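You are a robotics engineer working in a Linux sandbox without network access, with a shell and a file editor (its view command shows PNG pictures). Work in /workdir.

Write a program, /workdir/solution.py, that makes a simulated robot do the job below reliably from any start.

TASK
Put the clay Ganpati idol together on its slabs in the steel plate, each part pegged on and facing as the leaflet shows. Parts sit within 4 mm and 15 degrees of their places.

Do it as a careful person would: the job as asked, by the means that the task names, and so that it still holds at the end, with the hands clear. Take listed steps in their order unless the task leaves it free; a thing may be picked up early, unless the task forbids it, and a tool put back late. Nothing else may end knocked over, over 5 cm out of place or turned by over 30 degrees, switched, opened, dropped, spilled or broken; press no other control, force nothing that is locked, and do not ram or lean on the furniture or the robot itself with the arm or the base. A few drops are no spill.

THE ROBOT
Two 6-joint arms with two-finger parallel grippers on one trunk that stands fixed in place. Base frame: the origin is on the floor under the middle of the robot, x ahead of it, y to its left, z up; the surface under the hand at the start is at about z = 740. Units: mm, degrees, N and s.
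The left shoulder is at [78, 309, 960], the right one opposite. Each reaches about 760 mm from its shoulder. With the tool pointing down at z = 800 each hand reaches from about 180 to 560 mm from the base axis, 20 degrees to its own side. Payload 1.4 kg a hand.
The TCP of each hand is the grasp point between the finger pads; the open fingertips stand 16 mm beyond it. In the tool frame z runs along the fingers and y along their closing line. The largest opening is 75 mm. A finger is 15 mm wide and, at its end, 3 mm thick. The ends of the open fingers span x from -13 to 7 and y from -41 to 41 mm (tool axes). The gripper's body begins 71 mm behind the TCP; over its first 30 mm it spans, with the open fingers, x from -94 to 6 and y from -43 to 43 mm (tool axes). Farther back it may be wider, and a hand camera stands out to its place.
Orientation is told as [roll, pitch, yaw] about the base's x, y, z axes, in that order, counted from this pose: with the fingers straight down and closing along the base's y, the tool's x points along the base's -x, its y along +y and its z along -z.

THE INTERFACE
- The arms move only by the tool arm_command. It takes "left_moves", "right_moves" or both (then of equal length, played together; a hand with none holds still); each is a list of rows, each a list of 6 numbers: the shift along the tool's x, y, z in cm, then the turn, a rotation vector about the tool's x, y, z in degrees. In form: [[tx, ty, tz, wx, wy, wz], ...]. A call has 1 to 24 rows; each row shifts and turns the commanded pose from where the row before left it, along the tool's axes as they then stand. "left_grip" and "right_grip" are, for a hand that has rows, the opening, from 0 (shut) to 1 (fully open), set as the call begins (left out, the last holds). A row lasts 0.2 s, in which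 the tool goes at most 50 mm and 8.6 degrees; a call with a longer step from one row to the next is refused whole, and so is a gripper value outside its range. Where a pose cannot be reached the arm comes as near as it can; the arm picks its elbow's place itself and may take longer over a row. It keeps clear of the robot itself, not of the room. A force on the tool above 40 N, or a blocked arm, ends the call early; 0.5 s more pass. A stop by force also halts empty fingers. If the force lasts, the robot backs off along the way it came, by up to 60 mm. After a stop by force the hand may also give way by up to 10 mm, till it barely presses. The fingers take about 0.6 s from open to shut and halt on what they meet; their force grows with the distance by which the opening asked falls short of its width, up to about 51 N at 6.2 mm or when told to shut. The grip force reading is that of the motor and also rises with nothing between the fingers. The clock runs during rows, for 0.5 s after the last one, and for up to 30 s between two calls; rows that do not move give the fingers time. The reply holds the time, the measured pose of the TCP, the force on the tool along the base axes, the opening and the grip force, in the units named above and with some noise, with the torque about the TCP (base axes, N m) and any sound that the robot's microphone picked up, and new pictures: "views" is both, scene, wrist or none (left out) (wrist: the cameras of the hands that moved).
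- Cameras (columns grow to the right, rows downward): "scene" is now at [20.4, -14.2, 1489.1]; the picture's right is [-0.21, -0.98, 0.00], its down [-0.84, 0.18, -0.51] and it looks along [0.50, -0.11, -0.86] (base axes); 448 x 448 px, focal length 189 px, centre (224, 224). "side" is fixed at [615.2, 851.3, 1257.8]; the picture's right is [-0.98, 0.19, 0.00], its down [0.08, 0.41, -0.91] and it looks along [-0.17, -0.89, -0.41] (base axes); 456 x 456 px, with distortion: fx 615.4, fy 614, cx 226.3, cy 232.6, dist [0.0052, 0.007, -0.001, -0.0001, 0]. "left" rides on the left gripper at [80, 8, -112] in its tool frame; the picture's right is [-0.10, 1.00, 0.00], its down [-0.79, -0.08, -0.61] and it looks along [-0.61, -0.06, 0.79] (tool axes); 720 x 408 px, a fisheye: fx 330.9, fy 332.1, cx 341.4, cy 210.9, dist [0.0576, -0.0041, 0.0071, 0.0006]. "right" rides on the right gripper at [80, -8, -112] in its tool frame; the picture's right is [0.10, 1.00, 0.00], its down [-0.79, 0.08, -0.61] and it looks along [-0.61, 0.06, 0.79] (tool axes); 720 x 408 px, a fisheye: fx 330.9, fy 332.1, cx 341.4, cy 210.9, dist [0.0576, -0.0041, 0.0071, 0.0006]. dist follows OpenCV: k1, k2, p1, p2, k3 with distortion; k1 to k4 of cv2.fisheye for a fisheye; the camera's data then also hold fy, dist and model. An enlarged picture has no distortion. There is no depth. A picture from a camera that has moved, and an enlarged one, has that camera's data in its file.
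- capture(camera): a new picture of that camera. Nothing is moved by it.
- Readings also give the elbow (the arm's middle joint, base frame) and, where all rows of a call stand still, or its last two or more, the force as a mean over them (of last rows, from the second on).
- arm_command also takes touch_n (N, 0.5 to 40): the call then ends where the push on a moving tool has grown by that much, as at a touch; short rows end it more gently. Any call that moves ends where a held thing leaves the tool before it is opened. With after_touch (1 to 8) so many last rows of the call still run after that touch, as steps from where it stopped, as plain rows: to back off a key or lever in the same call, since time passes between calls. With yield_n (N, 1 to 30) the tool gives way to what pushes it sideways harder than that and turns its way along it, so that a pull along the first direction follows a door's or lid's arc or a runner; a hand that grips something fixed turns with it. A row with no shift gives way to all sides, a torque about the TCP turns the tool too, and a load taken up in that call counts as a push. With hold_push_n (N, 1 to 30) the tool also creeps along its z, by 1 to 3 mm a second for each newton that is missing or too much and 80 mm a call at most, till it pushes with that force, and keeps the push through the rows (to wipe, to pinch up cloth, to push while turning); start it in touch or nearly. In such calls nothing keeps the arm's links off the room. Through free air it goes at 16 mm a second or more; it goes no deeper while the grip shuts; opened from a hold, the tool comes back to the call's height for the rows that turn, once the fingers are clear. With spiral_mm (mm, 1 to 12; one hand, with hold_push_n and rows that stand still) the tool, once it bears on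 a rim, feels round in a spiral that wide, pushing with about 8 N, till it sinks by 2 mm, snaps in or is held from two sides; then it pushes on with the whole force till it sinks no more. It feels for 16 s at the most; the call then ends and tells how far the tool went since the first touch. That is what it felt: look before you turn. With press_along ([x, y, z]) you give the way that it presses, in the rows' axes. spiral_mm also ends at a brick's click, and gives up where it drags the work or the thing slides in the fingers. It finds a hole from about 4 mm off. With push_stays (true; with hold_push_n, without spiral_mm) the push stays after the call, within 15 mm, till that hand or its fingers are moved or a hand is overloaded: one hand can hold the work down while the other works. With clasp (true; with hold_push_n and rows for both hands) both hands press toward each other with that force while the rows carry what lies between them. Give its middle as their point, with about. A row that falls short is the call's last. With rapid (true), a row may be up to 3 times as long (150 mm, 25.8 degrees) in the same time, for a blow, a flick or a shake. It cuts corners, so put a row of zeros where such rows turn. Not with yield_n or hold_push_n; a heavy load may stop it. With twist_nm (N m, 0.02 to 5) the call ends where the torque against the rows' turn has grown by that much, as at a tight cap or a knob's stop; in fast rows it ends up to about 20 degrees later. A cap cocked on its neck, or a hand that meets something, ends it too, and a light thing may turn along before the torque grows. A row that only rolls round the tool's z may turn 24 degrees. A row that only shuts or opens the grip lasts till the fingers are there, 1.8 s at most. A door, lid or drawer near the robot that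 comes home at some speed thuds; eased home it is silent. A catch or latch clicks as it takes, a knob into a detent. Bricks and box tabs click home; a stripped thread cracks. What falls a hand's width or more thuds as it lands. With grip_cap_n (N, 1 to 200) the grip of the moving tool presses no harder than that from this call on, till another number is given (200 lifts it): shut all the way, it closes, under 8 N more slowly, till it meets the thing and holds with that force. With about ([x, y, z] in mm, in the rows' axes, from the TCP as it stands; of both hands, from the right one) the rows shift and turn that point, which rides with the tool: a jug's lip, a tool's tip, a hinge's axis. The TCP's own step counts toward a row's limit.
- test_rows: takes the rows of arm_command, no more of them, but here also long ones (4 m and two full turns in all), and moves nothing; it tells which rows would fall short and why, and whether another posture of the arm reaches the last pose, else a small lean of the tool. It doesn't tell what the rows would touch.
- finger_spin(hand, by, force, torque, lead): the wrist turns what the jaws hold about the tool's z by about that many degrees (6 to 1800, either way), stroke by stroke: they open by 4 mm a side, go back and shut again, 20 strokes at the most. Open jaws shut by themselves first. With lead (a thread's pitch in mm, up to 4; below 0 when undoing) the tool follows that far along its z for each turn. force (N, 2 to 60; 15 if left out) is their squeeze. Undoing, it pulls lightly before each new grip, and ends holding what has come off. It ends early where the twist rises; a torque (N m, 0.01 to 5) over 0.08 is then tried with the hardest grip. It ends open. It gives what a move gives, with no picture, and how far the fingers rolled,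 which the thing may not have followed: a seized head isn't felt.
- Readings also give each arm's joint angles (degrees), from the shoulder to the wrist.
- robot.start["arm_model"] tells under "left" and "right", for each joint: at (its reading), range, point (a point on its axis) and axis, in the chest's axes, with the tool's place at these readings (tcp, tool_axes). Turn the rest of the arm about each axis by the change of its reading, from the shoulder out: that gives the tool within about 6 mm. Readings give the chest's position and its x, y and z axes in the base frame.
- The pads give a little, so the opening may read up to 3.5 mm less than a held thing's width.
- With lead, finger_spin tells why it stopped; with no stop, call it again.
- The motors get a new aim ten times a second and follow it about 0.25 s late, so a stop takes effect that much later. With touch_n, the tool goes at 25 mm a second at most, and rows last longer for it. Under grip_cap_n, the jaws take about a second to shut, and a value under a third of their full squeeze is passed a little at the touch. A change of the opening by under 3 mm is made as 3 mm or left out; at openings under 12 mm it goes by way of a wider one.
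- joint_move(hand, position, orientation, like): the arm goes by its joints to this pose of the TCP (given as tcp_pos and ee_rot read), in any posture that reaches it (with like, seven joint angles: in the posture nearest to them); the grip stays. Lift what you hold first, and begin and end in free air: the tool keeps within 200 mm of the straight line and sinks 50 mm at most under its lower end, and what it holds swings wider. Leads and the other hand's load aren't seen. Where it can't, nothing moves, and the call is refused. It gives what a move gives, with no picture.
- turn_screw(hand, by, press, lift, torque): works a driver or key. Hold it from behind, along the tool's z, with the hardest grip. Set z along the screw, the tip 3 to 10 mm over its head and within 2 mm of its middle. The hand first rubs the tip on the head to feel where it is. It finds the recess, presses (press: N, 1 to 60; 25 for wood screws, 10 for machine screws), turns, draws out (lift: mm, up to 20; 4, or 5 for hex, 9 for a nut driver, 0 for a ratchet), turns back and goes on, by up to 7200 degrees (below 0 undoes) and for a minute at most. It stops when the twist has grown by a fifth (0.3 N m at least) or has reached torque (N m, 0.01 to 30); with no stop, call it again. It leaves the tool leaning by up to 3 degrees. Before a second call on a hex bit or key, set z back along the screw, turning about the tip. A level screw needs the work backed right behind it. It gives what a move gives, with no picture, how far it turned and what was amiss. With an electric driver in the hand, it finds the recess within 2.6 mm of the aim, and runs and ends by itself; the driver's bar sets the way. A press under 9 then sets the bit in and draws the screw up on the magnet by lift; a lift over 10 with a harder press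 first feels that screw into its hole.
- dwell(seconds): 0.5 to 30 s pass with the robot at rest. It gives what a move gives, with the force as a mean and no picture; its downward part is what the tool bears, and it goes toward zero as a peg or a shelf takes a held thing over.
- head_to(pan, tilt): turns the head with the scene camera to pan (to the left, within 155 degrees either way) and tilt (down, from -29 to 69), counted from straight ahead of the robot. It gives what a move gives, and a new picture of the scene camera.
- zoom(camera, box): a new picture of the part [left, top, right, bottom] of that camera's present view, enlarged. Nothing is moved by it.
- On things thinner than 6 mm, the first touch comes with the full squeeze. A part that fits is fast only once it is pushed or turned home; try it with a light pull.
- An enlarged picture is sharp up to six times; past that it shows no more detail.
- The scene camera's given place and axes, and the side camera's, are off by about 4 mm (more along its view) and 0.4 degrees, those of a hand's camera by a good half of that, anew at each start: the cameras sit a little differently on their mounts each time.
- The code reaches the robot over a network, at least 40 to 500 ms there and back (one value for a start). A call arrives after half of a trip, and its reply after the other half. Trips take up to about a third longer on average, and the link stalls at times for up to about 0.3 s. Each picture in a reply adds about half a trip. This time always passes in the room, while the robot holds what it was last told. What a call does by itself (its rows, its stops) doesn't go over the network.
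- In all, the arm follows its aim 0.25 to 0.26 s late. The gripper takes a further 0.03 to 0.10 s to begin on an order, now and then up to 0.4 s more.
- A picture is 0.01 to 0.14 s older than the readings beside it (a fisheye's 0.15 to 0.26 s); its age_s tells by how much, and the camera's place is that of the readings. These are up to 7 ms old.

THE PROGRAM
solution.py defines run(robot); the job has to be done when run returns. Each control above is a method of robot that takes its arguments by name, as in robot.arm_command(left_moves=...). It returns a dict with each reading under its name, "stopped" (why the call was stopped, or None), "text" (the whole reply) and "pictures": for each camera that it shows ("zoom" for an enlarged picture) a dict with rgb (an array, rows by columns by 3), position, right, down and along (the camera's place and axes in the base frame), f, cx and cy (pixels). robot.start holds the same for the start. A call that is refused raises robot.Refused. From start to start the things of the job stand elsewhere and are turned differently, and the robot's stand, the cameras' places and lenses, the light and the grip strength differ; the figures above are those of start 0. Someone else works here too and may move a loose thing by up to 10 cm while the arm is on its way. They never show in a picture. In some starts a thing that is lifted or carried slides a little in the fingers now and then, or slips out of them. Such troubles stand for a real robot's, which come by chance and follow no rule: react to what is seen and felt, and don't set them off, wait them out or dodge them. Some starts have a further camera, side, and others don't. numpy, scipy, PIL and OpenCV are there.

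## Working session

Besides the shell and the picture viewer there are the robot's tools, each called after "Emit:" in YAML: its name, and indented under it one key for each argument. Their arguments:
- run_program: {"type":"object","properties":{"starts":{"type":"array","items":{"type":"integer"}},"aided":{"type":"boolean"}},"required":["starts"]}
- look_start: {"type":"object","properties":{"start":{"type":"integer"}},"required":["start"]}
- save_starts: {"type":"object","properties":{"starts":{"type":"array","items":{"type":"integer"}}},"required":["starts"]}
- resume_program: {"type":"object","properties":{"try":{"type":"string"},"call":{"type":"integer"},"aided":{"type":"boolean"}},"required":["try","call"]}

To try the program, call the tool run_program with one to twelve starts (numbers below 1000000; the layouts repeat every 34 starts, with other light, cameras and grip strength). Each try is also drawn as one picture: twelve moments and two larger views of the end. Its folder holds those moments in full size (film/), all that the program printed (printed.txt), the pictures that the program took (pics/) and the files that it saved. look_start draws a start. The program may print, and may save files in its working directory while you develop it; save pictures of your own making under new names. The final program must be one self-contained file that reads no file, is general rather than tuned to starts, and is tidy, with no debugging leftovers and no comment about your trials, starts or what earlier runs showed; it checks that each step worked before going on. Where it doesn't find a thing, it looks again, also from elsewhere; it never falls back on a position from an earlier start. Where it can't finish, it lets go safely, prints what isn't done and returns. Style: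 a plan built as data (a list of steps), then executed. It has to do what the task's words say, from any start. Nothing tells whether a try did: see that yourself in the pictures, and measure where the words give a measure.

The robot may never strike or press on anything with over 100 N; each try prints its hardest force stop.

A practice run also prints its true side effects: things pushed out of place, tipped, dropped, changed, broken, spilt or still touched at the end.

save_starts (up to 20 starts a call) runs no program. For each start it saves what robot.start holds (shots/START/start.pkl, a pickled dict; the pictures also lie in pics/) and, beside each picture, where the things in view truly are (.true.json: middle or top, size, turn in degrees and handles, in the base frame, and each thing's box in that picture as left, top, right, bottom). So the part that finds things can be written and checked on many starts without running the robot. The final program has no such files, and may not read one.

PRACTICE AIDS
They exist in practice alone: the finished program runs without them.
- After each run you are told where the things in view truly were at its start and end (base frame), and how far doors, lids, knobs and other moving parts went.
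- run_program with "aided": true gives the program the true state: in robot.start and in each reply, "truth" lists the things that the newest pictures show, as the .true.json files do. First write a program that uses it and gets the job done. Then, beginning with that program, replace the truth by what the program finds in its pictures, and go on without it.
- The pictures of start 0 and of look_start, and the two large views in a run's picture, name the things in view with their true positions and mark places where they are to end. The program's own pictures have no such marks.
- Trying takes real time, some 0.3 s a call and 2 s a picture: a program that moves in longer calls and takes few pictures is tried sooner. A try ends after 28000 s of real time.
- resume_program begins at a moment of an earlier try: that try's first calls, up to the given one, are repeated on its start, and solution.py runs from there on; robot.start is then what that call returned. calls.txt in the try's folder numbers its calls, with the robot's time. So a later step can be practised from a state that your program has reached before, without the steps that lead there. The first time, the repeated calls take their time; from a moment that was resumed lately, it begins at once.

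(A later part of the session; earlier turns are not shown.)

```bash
cd /workdir && ls runs/028_start146 runs/028_start146/film && grep -h "AUDIT" runs/028_start1*/say.txt | cut -c1-400 | tail -24; python -c "
from PIL import Image
print(Image.open('runs/028_start146/film.png').size)"
```

```text
runs/028_start146:
calls.txt
film
film.png
log.pkl
pics
printed.txt
say.txt
solution.py

runs/028_start146/film:
00_0s.png
01_90s.png
02_153s.png
03_297s.png
04_569s.png
05_778s.png
06_1069s.png
07_1317s.png
08_1807s.png
09_2474s.png
10_2747s.png
11_3056s.png
2320 t3049 AUDIT right bolster 0.87 [0.4 0.7]; left bolster 0.92 [0.6 1. ]; belly 0.80 [0.7 0.7]; right leg 0.85 [0.4 0.2]; left leg 0.81 [1.1 1.9]; mouse 0.75 [0.5 2.4]; chest 0.80 [1.3 2. ]; blessing arm 0.84 [0.4 0.6]; open-handed arm 0.85 [1.3 0.8]; head 0.79 [1.  1.2]; trunk 0.88 [1.6 3.6]; right ear 0.82 [3.1 7.8]; left ear 0.85 [1.9 3.6]; crown 0.69 [1.1 0.7]; modak 0.89 [0.8 0.9]; halo 0.7
2231 t3371 AUDIT right bolster 0.73 [0.4 0.8]; left bolster 0.78 [0.4 1.1]; belly 0.79 [0.6 1.4]; right leg 0.80 [0.3 0.6]; left leg 0.80 [0.6 0.8]; mouse 0.65 [0.3 0.2]; chest 0.71 [1.1 1.3]; blessing arm 0.82 [0.4 1.5]; open-handed arm 0.85 [0.6 0.5]; head 0.84 [0.6 0.5]; trunk 0.71 [1.7 3.6]; right ear 0.81 [3.1 8.1]; left ear 0.87 [2.5 6.2]; crown 0.69 [1.5 0.3]; modak 0.74 [0.7 1.7]; halo 0.7
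399 t553 AUDIT right bolster 0.90 [0.5 2.1];
2425 t3295 AUDIT right ear 0.84 [3.6 7. ];
3237 t4463 AUDIT right bolster 0.93 [0.2 2.3]; belly 0.82 [1.1 2. ]; right leg 0.79 [0.9 0.8]; left leg 0.82 [2.2 5.9]; mouse 0.69 [0.6 7.2]; chest 0.77 [1.7 3.2]; blessing arm 0.91 [0.9 2.4]; open-handed arm 0.88 [1.5 1. ]; head 0.88 [ 6.1 13.1]; trunk 0.87 [ 6.5 12.3]; right ear 0.93 [2.5 8.3]; left ear 0.85 [4.4 8.6]; modak 0.85 [0.9 0.1]; halo 0.74 [0.8 0.3];
1484 t2105 AUDIT right bolster 0.89 [0.4 0.3]; left bolster 0.88 [0.4 0.7]; belly 0.82 [0.9 1.7]; right leg 0.83 [0.5 0.4]; left leg 0.80 [0.4 0.9]; mouse 0.69 [0.7 1.2]; chest 0.84 [0.8 0.5]; blessing arm 0.88 [1.4 0.8]; open-handed arm 0.90 [0.8 1. ]; head 0.89 [1.1 0.8]; trunk 0.89 [2.4 2.3]; right ear 0.84 [2.5 4.6];
2010 t2861 AUDIT right bolster 0.86 [0.6 0.2]; left bolster 0.81 [0.4 0.3]; belly 0.79 [0.7 1.6]; right leg 0.80 [0.5 0.9]; left leg 0.83 [0.8 0.2]; mouse 0.67 [0.5 0.9]; chest 0.73 [0.9 0.7]; blessing arm 0.83 [1.4 0.8]; open-handed arm 0.88 [1.8 1. ]; head 0.85 [0.9 0.3]; trunk 0.89 [2.2 2.4]; right ear 0.93 [3.  6.3]; left ear 0.89 [2.  6.6]; crown 0.71 [1.1 0.1]; modak 0.85 [1.8 0.6]; halo 0.7
1160 t1703 AUDIT right bolster 0.91 [0.5 0.7]; left bolster 0.93 [0.4 1.3]; belly 0.89 [0.5 1.4]; right leg 0.88 [0.6 0.6]; left leg 0.89 [0.6 1.3]; mouse 0.74 [0.4 1.5]; chest 0.86 [2.3 2.1]; blessing arm 0.85 [0.8 0.5]; open-handed arm 0.92 [0.8 0.3];
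1720 t2532 AUDIT right bolster 0.93 [0.4 0.9]; left bolster 0.91 [0.5 0.9]; belly 0.87 [1. 2.]; right leg 0.82 [0.6 1.5]; left leg 0.84 [0.5 1.2]; mouse 0.76 [0.4 1.3]; chest 0.82 [1.9 1.8]; blessing arm 0.86 [0.7 0.1]; open-handed arm 0.91 [0.7 0.5]; head 0.89 [1.1 0.9]; trunk 0.85 [2.4 2.2];
1804 t2668 AUDIT right bolster 0.87 [0.5 0.4]; left bolster 0.93 [0.5 0.7]; belly 0.93 [0.5 1.5]; right leg 0.82 [0.5 0.5]; left leg 0.80 [0.6 1. ]; mouse 0.76 [0.3 0.8]; chest 0.85 [2.  1.8]; blessing arm 0.87 [0.7 0.7]; open-handed arm 0.91 [0.8 0.2]; head 0.90 [1.4 0.9]; trunk 0.89 [2.5 2.1];
2579 t3854 AUDIT right bolster 0.91 [0.3 1.4]; left bolster 0.98 [0.6 1.2]; belly 0.87 [0.6 1.5]; right leg 0.79 [0.7 0.5]; left leg 0.82 [0.5 1. ]; mouse 0.68 [0.3 0.5]; chest 0.75 [2.  2.1]; blessing arm 0.91 [0.6 0.7]; open-handed arm 0.90 [0.8 0.7]; head 0.86 [1.1 1.1]; trunk 0.84 [2.6 2.3]; right ear 0.88 [2.2 6.4]; left ear 0.86 [2.7 5.6]; crown 0.82 [1.8 0.4]; modak 0.86 [0.8 1.1]; halo 0.7
1990 t3131 AUDIT right bolster 0.92 [0.7 1.8]; left bolster 0.90 [0.5 1. ]; belly 0.93 [0.2 0.8]; right leg 0.94 [0.3 0.7]; left leg 0.84 [1.  0.3]; mouse 0.70 [0.4 0.3]; chest 0.81 [1.4 1.6]; blessing arm 0.72 [0.9 0.8]; open-handed arm 0.89 [1.6 0.9]; head 0.72 [1.  0.8]; trunk 0.89 [2.4 2.5]; right ear 0.92 [2.2 7.4]; left ear 0.88 [2.1 5.3]; crown 0.55 [1.5 0.3]; modak 0.59 [1.7 0.3]; halo 0.5
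1393 t1826 AUDIT trunk 0.88 [ 6.7 13.8];
1980 t2644 AUDIT right bolster 0.89 [0.4 1.2]; left bolster 0.91 [0.3 0.4]; belly 0.78 [0.8 2.2]; right leg 0.81 [1.1 1.7]; left leg 0.86 [0.2 0.4]; mouse 0.81 [0.2 1.9]; chest 0.74 [1.3 1.2]; blessing arm 0.83 [1.4 0.5]; open-handed arm 0.89 [1.  1.5]; head 0.84 [1.9 2.4]; trunk 0.88 [2.3 3.3]; right ear 0.88 [3.1 7.7]; left ear 0.89 [3.1 7.6]; crown 0.73 [1.3 0.1]; modak 0.90 [0.9 0.4]; halo 0.6
2225 t3633 AUDIT right bolster 0.91 [0.4 1.3]; left bolster 0.93 [0.4 0.7]; belly 0.77 [0.6 1.4]; right leg 0.86 [0.8 0.3]; left leg 0.79 [1.3 0.5]; mouse 0.81 [0.3 1. ]; chest 0.82 [1.1 0.4]; blessing arm 0.83 [1.2 0.4]; open-handed arm 0.94 [1.2 0.5]; head 0.82 [1.2 1. ]; trunk 0.81 [2.4 2.6]; right ear 0.92 [2.6 6.7]; left ear 0.90 [1.7 4.4]; crown 0.81 [1.7 0.9]; modak 0.85 [1.4 1.2]; halo 0.6
2185 t3206 AUDIT right bolster 0.88 [0.3 0.7]; left bolster 0.90 [0.6 0.7]; belly 0.79 [0.4 0.8]; right leg 0.79 [0.6 0.5]; left leg 0.83 [1.1 1. ]; mouse 0.76 [0.3 1.8]; chest 0.81 [0.8 1.2]; blessing arm 0.90 [1.1 0.6]; open-handed arm 0.93 [1.2 0.7]; head 0.90 [0.6 0.7]; trunk 0.83 [1.7 2.6]; right ear 0.93 [2.2 6.6]; left ear 0.78 [2.5 8.7]; crown 0.78 [0.5 0.3]; modak 0.98 [1.3 1.4]; halo 0.7
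1667 t3123 AUDIT right ear 0.88 [3.2 6.5];
2221 t4187 AUDIT right bolster 0.84 [0.3 0.5]; left bolster 0.88 [0.4 1. ]; belly 0.79 [0.4 0.2]; right leg 0.83 [2.3 6.3]; left leg 0.75 [0.9 0.8]; mouse 0.82 [0.7 1.4]; chest 0.75 [1.5 1.1]; blessing arm 0.81 [1. 1.]; open-handed arm 0.90 [1.3 0.5]; head 0.87 [1.6 0.9]; trunk 0.86 [2.8 2.4]; right ear 0.87 [2.8 6.9]; left ear 0.81 [2.1 7.3]; crown 0.78 [1.6 0. ]; modak 0.76 [1.7 1.2]; halo 0.75 
(1280, 1000)
```

View /workdir/runs/028_start148/film.png

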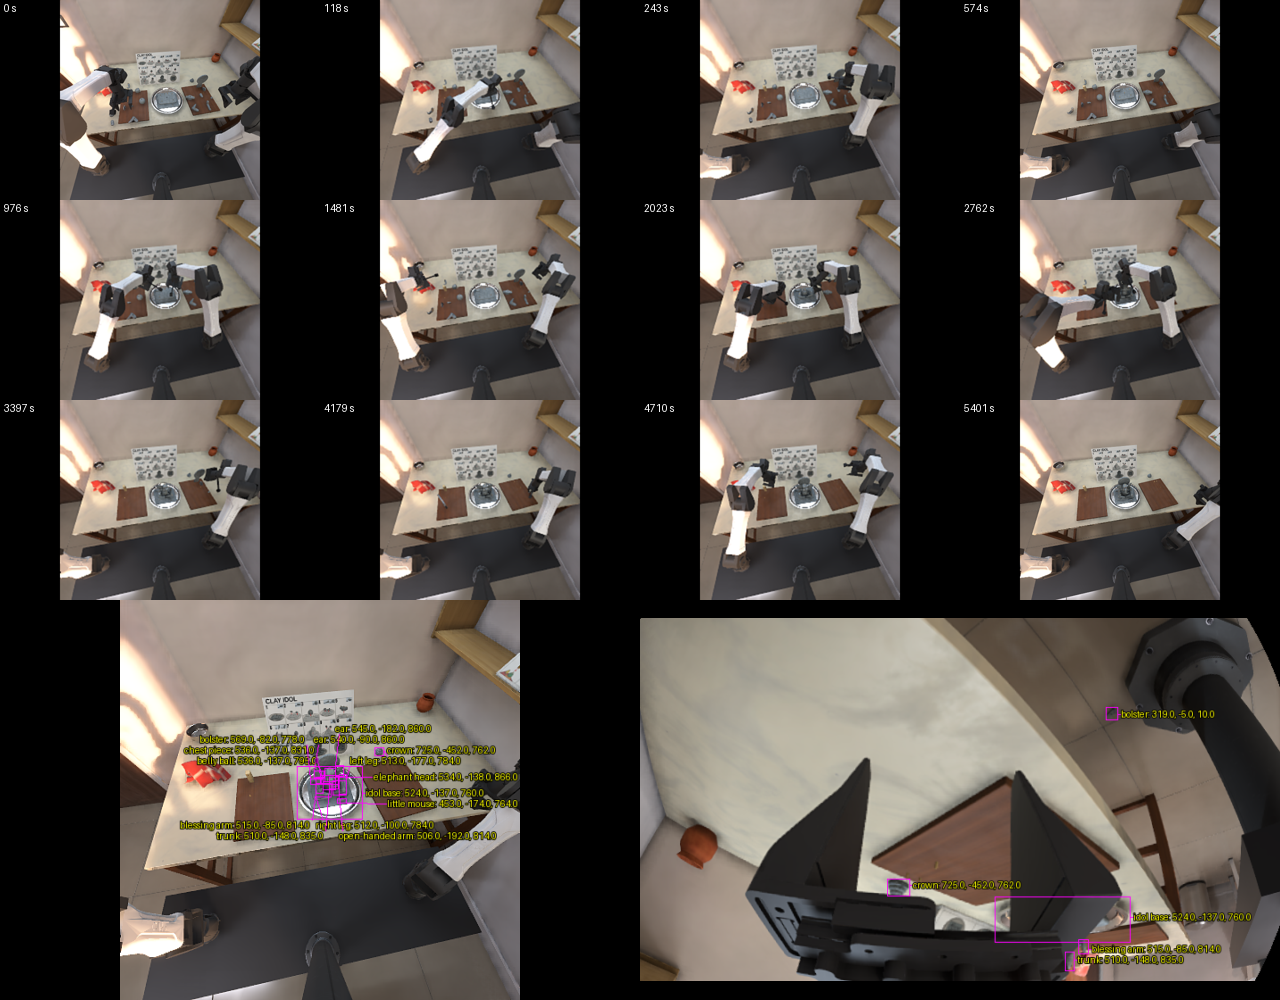

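```bash
cd /workdir && grep -n "TROUBLE\|PICK\|STOPPED" runs/028_start148/say.txt | cut -c1-150; cat dev/say.sh
```

```text
41:173 t236 PICK bolster right 51 24 
71:259 t348 PICK bolster left 23 0 
91:329 t454 PICK bolster right 51 24 
100:357 t495 STOPPED stopped in row 5 (right hand): the held thing left the tool; the commanded pose is now the measured one
101:362 t501 TROUBLE left bolster the right arm stopped in row 5 (right hand): the held thing left the tool; the commanded pose is now the measured on
305:1134 t1498 TROUBLE left bolster it is nowhere to be seen
311:1148 t1513 PICK belly right 55 36 
342:1256 t1658 PICK right_leg left 63 0 
359:1317 t1746 PICK right_leg right 63 24 
388:1426 t1890 PICK left_leg right 63 36 
415:1506 t1994 PICK mouse left 18 48 
443:1623 t2151 PICK chest right 44 12 
470:1721 t2294 PICK blessing_arm left 19 48 
497:1810 t2426 PICK open_arm right 19 36 
526:1909 t2564 PICK head left 46 48 
543:1972 t2661 PICK head right 45 24 
574:2069 t2792 PICK trunk left 6 56 
594:2140 t2898 PICK trunk left 19 4 
643:2299 t3114 PICK ear right 44 57 
678:2425 t3295 TROUBLE right ear unseated False
685:2434 t3309 PICK ear left 5 72 IN PLACE
691:2450 t3344 TROUBLE right ear it is not where it was seen
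704:2479 t3383 PICK ear right 14 48 
724:2547 t3486 PICK ear left 42 0 
762:2669 t3657 PICK halo right 14 77 
780:2751 t3780 PICK crown right 27 53 
785:2776 t3824 TROUBLE crown the fingers did not close on it as they should
793:2794 t3844 PICK crown right 33 53 
798:2821 t3890 TROUBLE crown the fingers did not close on it as they should
806:2837 t3908 PICK crown right 33 53 
811:2866 t3957 TROUBLE crown the fingers did not close on it as they should
817:2879 t3971 PICK crown right 35 49 
822:2907 t4012 TROUBLE crown the fingers did not close on it as they should
828:2919 t4023 PICK crown right 16 56 
833:2945 t4064 TROUBLE crown the fingers did not close on it as they should
839:2961 t4084 PICK crown right 36 51 
844:2991 t4128 TROUBLE crown the fingers did not close on it as they should
850:3006 t4144 PICK modak right 19 24 
880:3108 t4279 PICK halo left 10 84 
915:3237 t4463 TROUBLE trunk unseated False
916:3237 t4463 TROUBLE left ear unseated False
1037:3852 t5201 TROUBLE left bolster it is nowhere to be seen
1045:3870 t5227 PICK trunk right 19 48 IN PLACE
#!/bin/bash
# say.sh run first last : lines of say.txt between two call numbers, without the fit details
awk -v a=$2 -v b=$3 '$1+0>=a && $1+0<=b' /workdir/runs/$1/say.txt | sed 's/np.float64(\([-0-9.inf]*\))/\1/g' | grep -v "${4:-fitted}" | cut -c1-150
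```

```bash
cd /workdir && cat src/74_handling.py src/70_moving.py
```

```text
# ======================================================================== taking, leaving and passing parts

GRIP, FIRM_GRIP = 20, 48
SLIPS = [(0 * Y, 7), (0 * Y, 18), *((sign * swing, 9) for swing in (14 * Y, 30 * Y, 15 * Z, 15 * X, 50 * Y, 75 * Y)
                                    for sign in (1, -1))]
HALO_SLIPS = [(swing * Y, 48) for swing in (0, 15, -15, 30, -30, 50, -50)]


def tips_over(piece, tool, gap):
    """How high the fingertips stand over a piece's lowest point."""
    tips = carried(tool, finger_balls(gap))
    return (tips[:, 2] - tips[:, 3]).min() - apply(piece.T, piece.solid.points)[:, 2].min()


class Handler:
    """Takes parts and lets them go."""

    def __init__(self, rig, scout):
        self.rig, self.scout = rig, scout

    @property
    def room(self):
        return self.rig.room

    def sight(self, arm, piece, earlier, reach, needed=True):
        """Fits a piece anew to a picture from where the arm stands; earlier views tell how deep it lies in that."""
        arm.settle()
        views = close_ups(piece, [*earlier, arm.look(piece.centre, 1.15 * piece.radius + 22)])
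        drift = loosely(np.eye(4), piece.centre, 0.5, reach / 2.5)
        chain = (*drift, *loosely(piece.T, piece.centre, 2, 1))
        shots = [Shot(view, () if view is views[-1] else (*drift, *loosely(view.T, piece.centre, 0, 0.7)),
                      {piece: (piece.solid, chain)}, self.room.hiding(piece)) for view in views]
        slide(shots[-1:], drift[1], reach)
        fit(shots)
        share = agreement(shots[-1:], piece)[0]
        log('sighted', round(share, 2), (end_of(chain) - piece.T)[:3, 3], rotvec((end_of(chain) @ inv(piece.T))[:3, :3]))  # dev
        keep('sight', shots)  # dev
        if share < (0.3 if self.room.on_idol(piece) else 0.45):
            if needed:
                raise Trouble('it is not where it was seen')
            return earlier
        piece.T = end_of(chain)
        return [shot.view for shot in shots]

    def grasp(self, arm, piece, grasp, width, views):
        """Shuts the fingers on a piece, so that it lies at grasp in the tool's axes."""
        goal, opening = piece.T @ inv(grasp), width + TO_TAKE
        self.rig.approach(arm, goal, -self.rig.stand_off(arm, goal, piece, opening) * goal[:3, 2], opening)
        start = arm.tool
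        try:
            for back, step, reach in ((18, 11, 7), (0, 5, 3)):
                views = self.sight(arm, piece, views, reach, needed=not arm.other.load)
                goal = backed(piece.T @ inv(grasp), back)
                low = not arm.other.load and tips_over(piece, goal, opening) < 5
                left = arm.creep(goal, goal[:3, 2], step, 1.0 + back / 10, give=8)
                if left > (8 if low else 3.5):
                    raise Trouble('the fingers met something on their way')
            if low and (left > 3.5 or piece.kind is EAR and piece.T[2, 2] < 0.75):
                self.touch_down(arm, piece)
            arm.wait(3, grip=0, grip_cap_n=GRIP)
            arm.wait(2)
            log('gripped', round(width, 1), arm.gap, arm.reply[arm.hand + '_finger_force'], (arm.tool - goal)[:3, 3])  # dev
            least = 6 if piece.kind is HALO else max(width - 8, 1.5)
            if not least < arm.gap < width + (2.6 if arm.other.load else 4):
                arm.wait(1, grip=opening)
                raise Trouble('the fingers did not close on it as they should')
        except Trouble:
            self.withdraw(arm, -arm.tool[:3, 2], (arm.tool - start)[:3, 3] @ arm.tool[:3, 2])
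            raise
        held = inv(arm.tool) @ piece.T
        arm.load = Piece(piece.kind, squared(piece.kind, shifted(held, (grasp - held)[1, 3] * Y)))
        arm.load.sure = True
        if piece.kind is HALO:
            arm.wait(2, grip=0, grip_cap_n=FIRM_GRIP)

    @staticmethod
    def touch_down(arm, piece):
        """Sets the fingertips on the ground, so that a flat part can't slip out under them and its height is known."""
        height = tips_over(piece, arm.tool, arm.gap)
        left = arm.creep(shifted(arm.tool, -(max(height, 0) + 7) * Z), -Z, 2, guided=20, give=4)
        log('tips', round(height, 1), round(left, 1), round(tips_over(piece, arm.tool, arm.gap), 1))  # dev
        if left > 0.7:
            piece.T = shifted(piece.T, np.clip(tips_over(piece, arm.tool, arm.gap), -3, 5) * Z)

    def withdraw(self, arm, way, distance, careful=14):
        """Moves the tool straight off, gently at first."""
        tool = arm.tool
        for _ in range(2):
            arm.recover_aim()
            try:
                arm.creep(shifted(tool, min(careful, distance) * way), way, 3.5, give=8)
                if distance > careful:
                    arm.steer(shifted(tool, distance * way))
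                return
            except OutOfReach:
                self.rig.step_aside(arm.other)

    def take(self, arm, piece, grasp, width, views):
        """Takes hold of a loose piece."""
        if views[-1].hand != arm.hand:
            views = self.sight_from_afar(arm, piece, views)
        self.grasp(arm, piece, grasp, width, views)
        self.room.loose.remove(piece)

    def lift(self, arm, piece):
        """Lifts a piece that was just taken. One that sticks on the idol is let go, lest it take others along."""
        tool, way, pegged = arm.tool, self.room.way_out(piece), self.room.pegged(piece)
        if pegged and piece.kind is HALO:
            self.room.turn_board(piece.centre, 0.8 * rotvec((arm.held.T @ inv(piece.T))[:3, :3])[2])
        if self.room.on_idol(piece):
            if arm.creep(shifted(tool, 14 * way), way, 2.5, guided=30, give=6) > 3:
                arm.steer(tool, 2)
                self.room.loose.append(self.release(arm))
                self.back_off(arm, piece)
                raise Upset('it sticks on its peg')
        self.withdraw(arm, way, LIFT[2] - (arm.tool - tool)[:3, 3] @ way, 18 if pegged else 8)
        if self.see_load(arm) > 6:
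            arm.load.sure = False

    def sight_from_afar(self, arm, piece, views):
        """Brings a piece that the other arm's camera has seen into this arm's reckoning."""
        self.scout.take_vantage(arm, piece.centre, [piece], views)
        return self.sight(arm, piece, views, 12)

    def see_load(self, arm, watcher=None):
        """Finds how the load lies between the fingers; tells by how many mm it has slid.

        The hand's own camera sees a flat part edge-on: an ear poorly, and the halo so that it takes a watcher."""
        arm.settle()
        if arm.gap < 1.5:
            raise Trouble('it has slipped out of the fingers')
        load, tool, fits = arm.load, arm.tool, []
        edge_on = abs(load.T[1, 1]) > 0.95 and not watcher
        if load.kind is HALO and edge_on:
            return 0.0
        view = close_ups(arm.held, [(watcher or arm).look(arm.held.centre, 1.15 * load.radius + 22)])[0]
        for swing, reach in HALO_SLIPS if watcher else SLIPS:
            chain = (tool, *loosely(turned(load.T, swing, PINCH), PINCH, (4, 9, 4), (reach / 2.3, 1, reach / 2.3)))
            shots = [Shot(view, (), {load: (load.solid, chain)})]
            slide(shots, chain[2], (reach, 0, reach))
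            fit(shots, (4, 3, 2, 1.3, 0.9))
            found, length = agreement(shots, load)
            share = found * min(length / 40, 1)
            worth = share - 0.14 * bool(fits) - norm(swing) / 600
            fits.append((worth, share, length, inv(tool) @ end_of(chain), shots))
            if fits[-1][0] > 0.76:
                break
        _, share, length, T, shots = max(fits, key=lambda entry: entry[0])
        log('load', len(fits), round(share, 2), (T - load.T)[:3, 3], rotvec((T @ inv(load.T))[:3, :3]), arm.gap)  # dev
        keep('load', shots)  # dev
        if share < 0.4:
            load.sure = length < 40 or load.kind is EAR and edge_on and share > 0.2
            return 0.0 if load.sure else np.inf
        slid = norm(apply(T, load.solid.points) - apply(load.T, load.solid.points)).mean()
        load.T, load.sure = T, True
        return slid

    def release(self, arm):
        """Opens the fingers as wide as suits what stands round them; gives the piece as they leave it."""
        piece, openings = arm.held, np.clip(arm.gap + 1.5 + np.array([TO_LEAVE, 10, 14, 19]), 12.5, OPEN)
        q = arm.solve(backed(arm.tool, np.array([0, 6, 14, 24, 36])))[0]
        obstacles = [piece, *self.room.obstacles(), *arm.other.obstacles()[1:4]]
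        gaps = [np.minimum(arm.leeway(q, opening, obstacles), 5).sum() for opening in openings]
        arm.load, piece.share, piece.sure = None, 0.9, True
        arm.wait(2, grip=openings[np.argmax(gaps)])
        return piece

    def back_off(self, arm, piece):
        self.withdraw(arm, -arm.tool[:3, 2], self.rig.stand_off(arm, arm.tool, piece, arm.gap))

    def put_down(self, arm, tool):
        rest = set_down(arm.load.kind, tool @ arm.load.T, self.room.levels)
        self.rig.approach(arm, tool, LIFT)
        self.see_load(arm)
        tool = rest @ inv(arm.load.T)
        arm.steer(shifted(tool, 14 * Z))
        depth = 5 if arm.load.sure else 15
        left = arm.creep(shifted(tool, -depth * Z), -Z, 2, guided=depth + 8, give=4) - depth
        log('put down', left)  # dev
        if left > 11 and arm.load.sure and arm.load.kind is not HALO:
            self.room.furniture.insert(0, Box.standing(arm.held.centre[:2], (30, 30), 0, TABLE + 25))
            self.withdraw(arm, Z, LIFT[2] - left)
            raise Trouble('something lies where it was to rest')
        piece = self.release(arm)
        piece.T = set_down(piece.kind, piece.T, self.room.levels)
        self.room.loose.append(piece)
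        self.back_off(arm, piece)

    def hand_over(self, giver, tool, grasp, width):
        taker = giver.other
        self.rig.step_aside(taker)
        self.rig.travel(giver, giver.solve(tool)[0])
        self.see_load(giver)
        piece, giver.load.sure = giver.held, False
        views = self.sight_from_afar(taker, piece, [giver.look(piece.centre, 1.15 * piece.radius + 22)])
        giver.load.sure = True
        self.grasp(taker, piece, grasp, width, views)
        self.back_off(giver, self.release(giver))
        self.see_load(taker)
# ======================================================================== moving both arms about the room

OVERHEAD = TABLE + 75
OPEN = 75.0


def lowest(tools, load=None):
    """The height of the lowest point of a hand and its load."""
    balls = np.r_[finger_balls(OPEN, False), wrist_balls(False)]
    if load:
        balls = np.r_[balls, carried(load.T, balls_round(load.solid, 6))]
    return (tools[..., 2, :3] @ balls[:, :3].T - balls[:, 3]).min(-1) + tools[..., 2, 3]


class Rig:
    """Both arms and their ways through the room. doubt is by how much the room and the hands may yet be off."""

    def __init__(self, robot):
        self.robot, self.arms, self.doubt = robot, [Arm(robot, hand) for hand in HANDS], 0
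        self.arms[0].other, self.arms[1].other = self.arms[::-1]
        unknown = Box.standing((650, 0), (1000, 3000), 0, TABLE + 175)
        self.room = Room(pose(p=(470, 0, TABLE)), [], [*wall_beside(-340), unknown])

    def obstacles(self, arm):
        return [Padded(thing, self.doubt) for thing in self.room.obstacles() + arm.other.obstacles()]

    def lift_bars(self):
        """Allows the postures again that the arms have come to shun."""
        for arm in self.arms:
            arm.barred = arm.barred[:0]

    def way(self, arm, goal):
        """The corners of a way to joint angles, or None. Only near its ends may it come low or close to things.

        A careful way keeps low and off the table's edge, so that a part that slips out stays on the table.
        The gap that a way keeps grows by widening with each mm from its ends."""
        def free(q):
            links = arm.model.links(q)
            same, margin = arm.solve(links[6])
            apart = links[6][:, None, :3, 3] - tools[:, :3, 3]
            near_end = norm((q[:, None] - ends) * EFFORT).min(1) < 6
            good = (norm(same - q) < 1) & (near_end | (margin > least_margin) & arm.allowed(q))
            good &= norm((links[4][:, :3, 3] - SHOULDER[arm.hand])[:, :2]) > 90
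            good &= lowest(links[6], arm.load) > np.minimum((lows + 0.6 * norm(apart[..., :2])).min(1), OVERHEAD)
            if arm.load:
                good &= near_end | self.room.on_table(links[6][:, :3, 3])
            if careful:
                good &= links[6][:, 2, 3] < max(*tools[:, 2, 3], TABLE + 160) + 45
                good &= links[6][:, 0, 3] > min(*tools[:, 0, 3], self.room.base[0, 3] - 70) - 25
            need, doubtful = np.minimum((gaps + widening * norm(apart)).min(1), 9), np.flatnonzero(good)
            for fine in (False, True):
                doubtful = doubtful[arm.leeway(q[doubtful], arm.gap, obstacles, fine, arm.load) < need[doubtful]]
            good[doubtful] = False
            return good

        obstacles, ends = self.obstacles(arm), np.array([arm.q, goal])
        tools = arm.model.tool(ends)
        gaps, lows = arm.leeway(ends, arm.gap, obstacles, True, arm.load) - 0.3, lowest(tools, arm.load) - 3
        margins = arm.solve(tools)[1]
        least_margin = min(2.5, margins.min() - 0.2)
        if margins[1] < -1 or gaps[1] < -6 - self.doubt:
            return None
        raised = [arm.solve(np.array([shifted(backed(tool, back), up * Z) for back, up in
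                                      ((0, 50), (50, 0), (0, 140), (50, 50), (110, 60), (50, 140))])) for tool in tools]
        for careful, widening in [(True, 0.15)] * bool(arm.load) + [(False, 0.15), (False, 0.03)]:
            corners = find_path(*ends, free, [q[margin > 3] for q, margin in raised], 110 if careful else 170)
            log('way', careful, widening, corners is not None) if careful or corners is None else None  # dev
            if corners:
                return corners
        return None

    def travel(self, arm, goal, opening=None, right_of_way=True):
        """Takes an arm to joint angles, with its fingers no wider on the way than they are to be there."""
        if opening is not None and opening < arm.gap - 2:
            arm.wait(1, grip=opening)
        for _ in range(4):
            arm.recover_aim()
            corners = self.way(arm, goal)
            if corners is None:
                if not (right_of_way and self.step_aside(arm.other)):
                    break
                continue
            with contextlib.suppress(OutOfReach):
                for start, end in zip(corners, corners[1:]):
                    self.go_along(arm, joint_line(start, end))
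                log('arrived', round(norm((arm.tool - arm.model.tool(goal))[:3, 3]), 1))  # dev
                arm.aim_known &= norm((arm.tool - arm.model.tool(goal))[:3, 3]) < 12
                if arm.aim_known:
                    if opening is not None and opening > arm.gap + 2:
                        arm.wait(1, grip=opening)
                    return
        if right_of_way:
            arm.barred = np.r_[arm.barred, [goal]]
        raise OutOfReach(f'the {arm.hand} arm finds no way')

    @staticmethod
    def go_along(arm, line):
        """Follows a line of joint angles. Stopped on it, the arm backs off and shuns that posture from then on."""
        try:
            arm.follow(line, 30 if arm.load else 42)
        except Upset:
            stuck, passed = arm.q, norm(line - arm.q).argmin()
            arm.recover_aim()
            arm.follow(line[max(passed - 10, 0):passed + 1][::-1], 15)
            arm.barred = np.r_[arm.barred, [stuck]]
            raise

    def step_aside(self, arm, other_first=True):
        """Parks an arm if it is empty and not parked yet, if need be after the other one; tells whether it did."""
        if arm.load or abs(arm.q[0]) > 90:
            return False
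        try:
            self.travel(arm, PARKED * [SIDE[arm.hand], 1, 1, 1, 1, 1], right_of_way=False)
        except OutOfReach:
            if not (other_first and self.step_aside(arm.other, False)):
                raise
            self.step_aside(arm, False)
        return True

    def stand_off(self, arm, tool, piece, gap):
        """How far behind a pose the fingers are clear of the piece that they hold there, as far as there is room."""
        deepest = apply(inv(tool) @ piece.T, piece.solid.points)[:, 2].min()
        backs = np.linspace(STAND_OFF, max(30 - deepest, STAND_OFF), 5)
        q, margin = arm.solve(backed(tool, backs[1:]))
        good = (margin > 2) & arm.allowed(q) & (arm.leeway(q, gap, self.room.obstacles(piece)) > 2)
        return backs[np.argmin(np.r_[good, False])]

    def approach(self, arm, tool, away, opening=None):
        """Brings a tool to a shift away from a pose, with the other arm out of the way from there on."""
        q = arm.solve(np.array([shifted(tool, away), tool, backed(tool, STAND_OFF)]))[0]
        if arm.leeway(q, OPEN, arm.other.obstacles(), False, arm.load).min() < ROOMY - 1:
            self.step_aside(arm.other)
        self.travel(arm, q[0], opening)

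    def vantages(self, arm, points, ranges, elevations, dislike, unseen=(), keep_off=(), floor=OVERHEAD):
        """Joint angles from which an arm's camera has points in sight, the best first. Unseen pieces hide nothing."""
        count = 12000
        ways = bearing(RANDOM.uniform(0, 360, count), RANDOM.uniform(*elevations, count))
        distances = RANDOM.uniform(*ranges, count)
        eyes = points.mean(0) + ways * distances[:, None]
        axes = frame(-ways, RANDOM.normal(size=ways.shape)) @ rot(X, -RANDOM.uniform(10, 18, count))
        tools = pose(axes, eyes) @ inv(arm.model.mount)
        q, margin = arm.solve(tools)
        costs = dislike(ways, q) + distances / 100 + norm((q - arm.q) * EFFORT) / 80
        good = np.flatnonzero(margin > 4)
        good = good[lowest(tools[good]) > floor]
        sights = points[:, None] + (eyes[good, None] - points)[:, :, None] * np.geomspace(0.03, 0.9, 20)[:, None]
        hiding = [*self.room.furniture, *self.room.pieces(*unseen), *arm.other.obstacles()[:4], *keep_off]
        costs[good] += 8 * (clearance(hiding, np.pad(sights, [(0, 0)] * 3 + [(0, 1)]), 2) < 0.5).mean(1)
        obstacles, free = [*self.obstacles(arm), *keep_off], []
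        for batch in np.array_split(good[np.argsort(costs[good])], 1 + len(good) // 200):
            if len(free) < 4:
                free += list(batch[arm.allowed(q[batch]) & (arm.leeway(q[batch], OPEN, obstacles, False) > 8)])
        return q[np.array(free, int)]

    def visit(self, arm, postures):
        """Takes an arm to the first of some postures that it can get to, and lets it come to rest."""
        for q in postures[:4]:
            try:
                self.travel(arm, q, OPEN)
            except OutOfReach:
                continue
            arm.settle()
            return
        raise OutOfReach(f'the {arm.hand} camera cannot get there')
```

```bash
cd /workdir && bash dev/say.sh 028_start148 320 420; sed -n 345,362p runs/028_start148/calls.txt | cut -c1-260; bash dev/say.sh 028_start148 2735 2995
```

```text
320 t443 arrived 3.0
327 t453 arrived 3.4
329 t454 seen bolster True 0.98 [-0.9  2.   0.4]
329 t454 hole -0.0 0
329 t454 direct [(5.3, 'right')]
329 t454 PICK bolster right 51 24 
334 t466 arrived 4.2
336 t467 sighted 0.99 [ 0.9 -0.  -0.2] [ 0.4  0.  -0.2]
342 t474 sighted 0.99 [ 0.7 -0.9  0.2] [ 0.  -0.3 -0.1]
349 t486 gripped 51.0 44.6 19.1 [0.4 0.3 1.4]
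355 t493 load 1 1.0 [ 0.2 -0.2 -0.8] [-0.5  1.2  0.2] 44.6
355 t493 STATE left bolster cpu 50
355 t493 onward [(0.8, 'seat')]
355 t493 way True 0.15 True
357 t495 STOPPED stopped in row 5 (right hand): the held thing left the tool; the commanded pose is now the measured one
362 t501 TROUBLE left bolster the right arm stopped in row 5 (right hand): the held thing left the tool; the commanded pose is now the measured one
364 t503 STATE left bolster cpu 50
370 t512 arrived 0.8
374 t519 arrived 3.6
381 t527 arrived 6.3
387 t537 arrived 3.0
389 t542 arrived 2.2
396 t551 arrived 0.2
399 t553 AUDIT right bolster 0.90 [0.5 2.1];
399 t553 STATE left bolster cpu 52
401 t557 arrived 2.3
405 t562 arrived 2.4
407 t564 seen bolster False 0.0 [0. 0. 0.]
411 t572 arrived 2.6
345 479.7 s arm_command
346 480.9 s arm_command
347 482.4 s arm_command
348 484.6 s arm_command
349 485.6 s arm_command
350 487.3 s arm_command
351 488.7 s arm_command
352 490.2 s arm_command
353 491.8 s arm_command
354 492.8 s arm_command
355 492.9 s zoom
356 493.3 s test_rows
357 495.1 s arm_command
358 496.9 s arm_command
359 497.8 s arm_command
360 498.6 s joint_move
361 498.7 s test_rows
362 501.0 s arm_command
2738 t3767 arrived 2.9
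2749 t3780 arrived 4.4
2751 t3780 seen crown True 0.86 [ 0.7  0.2 -0. ]
2751 t3780 direct [(12.3, 'right')]
2751 t3780 detours left 0 []
2751 t3780 detours right 6 [(46.0, 'rest'), (23.1, 'rest'), (22.8, 'rest'), (24.7, 'pass')]
2751 t3780 PICK crown right 27 53 
2756 t3795 arrived 7.6
2759 t3797 sighted 0.91 [-0.5  0.3  0.5] [ 0.1  0.  -0.1]
2764 t3802 sighted 0.93 [-0.5 -2.1  0. ] [-0.  -0.1 -0. ]
2770 t3813 gripped 26.8 0.0 40.0 [11.2 -2.3 17.2]
2776 t3824 TROUBLE crown the fingers did not close on it as they should
2778 t3826 STATE crown cpu 396
2782 t3831 arrived 2.2
2791 t3842 arrived 5.4
2794 t3844 seen crown True 0.88 [ 0.4 -0.3 -1. ]
2794 t3844 direct [(14.2, 'right')]
2794 t3844 detours left 0 []
2794 t3844 detours right 4 [(49.8, 'rest'), (29.7, 'rest'), (27.8, 'pass')]
2794 t3844 PICK crown right 33 53 
2799 t3859 arrived 7.8
2802 t3862 sighted 0.92 [-0.3  0.1  0.9] [ 0.2  0.  -0.4]
2808 t3868 sighted 0.82 [-0.1  1.   0.3] [ 0.1 -0.1 -0.4]
2814 t3879 gripped 33.0 0.0 20.9 [12.4 -1.5 18.8]
2821 t3890 TROUBLE crown the fingers did not close on it as they should
2823 t3892 STATE crown cpu 404
2825 t3895 arrived 3.0
2834 t3906 arrived 5.0
2837 t3908 seen crown True 0.87 [ 1.4 -0.6 -0.3]
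2837 t3908 direct [(14.1, 'right')]
2837 t3908 detours left 0 []
2837 t3908 detours right 12 [(51.7, 'rest'), (30.8, 'rest'), (27.3, 'pass')]
2837 t3908 PICK crown right 33 53 
2842 t3923 arrived 3.8
2844 t3924 sighted 0.91 [-0.5 -1.8 -0. ] [ 0.1  0.1 -0.1]
2851 t3932 sighted 0.96 [-0.3 -0.4  0.2] [-0.  -0.  -0.1]
2859 t3946 gripped 32.8 0.0 10.9 [ 9.2 -0.6 13.3]
2866 t3957 TROUBLE crown the fingers did not close on it as they should
2868 t3959 STATE crown cpu 413
2870 t3961 arrived 6.5
2877 t3970 arrived 4.9
2879 t3971 seen crown True 0.88 [-8.2  3.8 -1. ]
2879 t3971 direct [(14.5, 'right')]
2879 t3971 PICK crown right 35 49 
2884 t3982 arrived 4.7
2886 t3983 sighted 0.92 [-0.5  0.4  0.6] [0.  0.  0.2]
2893 t3990 sighted 0.95 [-0.7 -1.7  0.4] [-0.  -0.   0.2]
2900 t4001 gripped 34.8 40.1 17.2 [ 0.3 -0.5 -1.8]
2907 t4012 TROUBLE crown the fingers did not close on it as they should
2909 t4014 STATE crown cpu 417
2911 t4015 arrived 6.0
2916 t4021 arrived 1.4
2919 t4023 seen crown True 0.9 [ 1.3 -0.1 -0.9]
2919 t4023 direct [(16.0, 'right')]
2919 t4023 PICK crown right 16 56 
2924 t4035 arrived 5.3
2926 t4036 sighted 0.93 [-0.1 -0.1  0.9] [-0.2  0.   0.1]
2932 t4043 sighted 0.95 [-0.5 -0.5 -0.1] [0.1 0.1 0. ]
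2938 t4052 gripped 15.6 0.4 0.4 [ 6.3 -2.1 10.1]
2945 t4064 TROUBLE crown the fingers did not close on it as they should
2947 t4065 STATE crown cpu 421
2951 t4072 arrived 2.5
2958 t4082 arrived 3.9
2961 t4084 seen crown True 0.81 [-1.3  2.6  0.2]
2961 t4084 direct [(16.7, 'right')]
2961 t4084 PICK crown right 36 51 
2966 t4095 arrived 7.4
2968 t4096 sighted 0.89 [-0.5 -2.3 -0.1] [ 0.1  0.1 -0.3]
2974 t4104 sighted 0.91 [ 0.3  1.7 -0. ] [ 0.  -0.1 -0.2]
2984 t4117 gripped 36.2 41.8 19.4 [ 0.  -0.4 -2.6]
2991 t4128 TROUBLE crown the fingers did not close on it as they should
2993 t4130 STATE modak cpu 427
```

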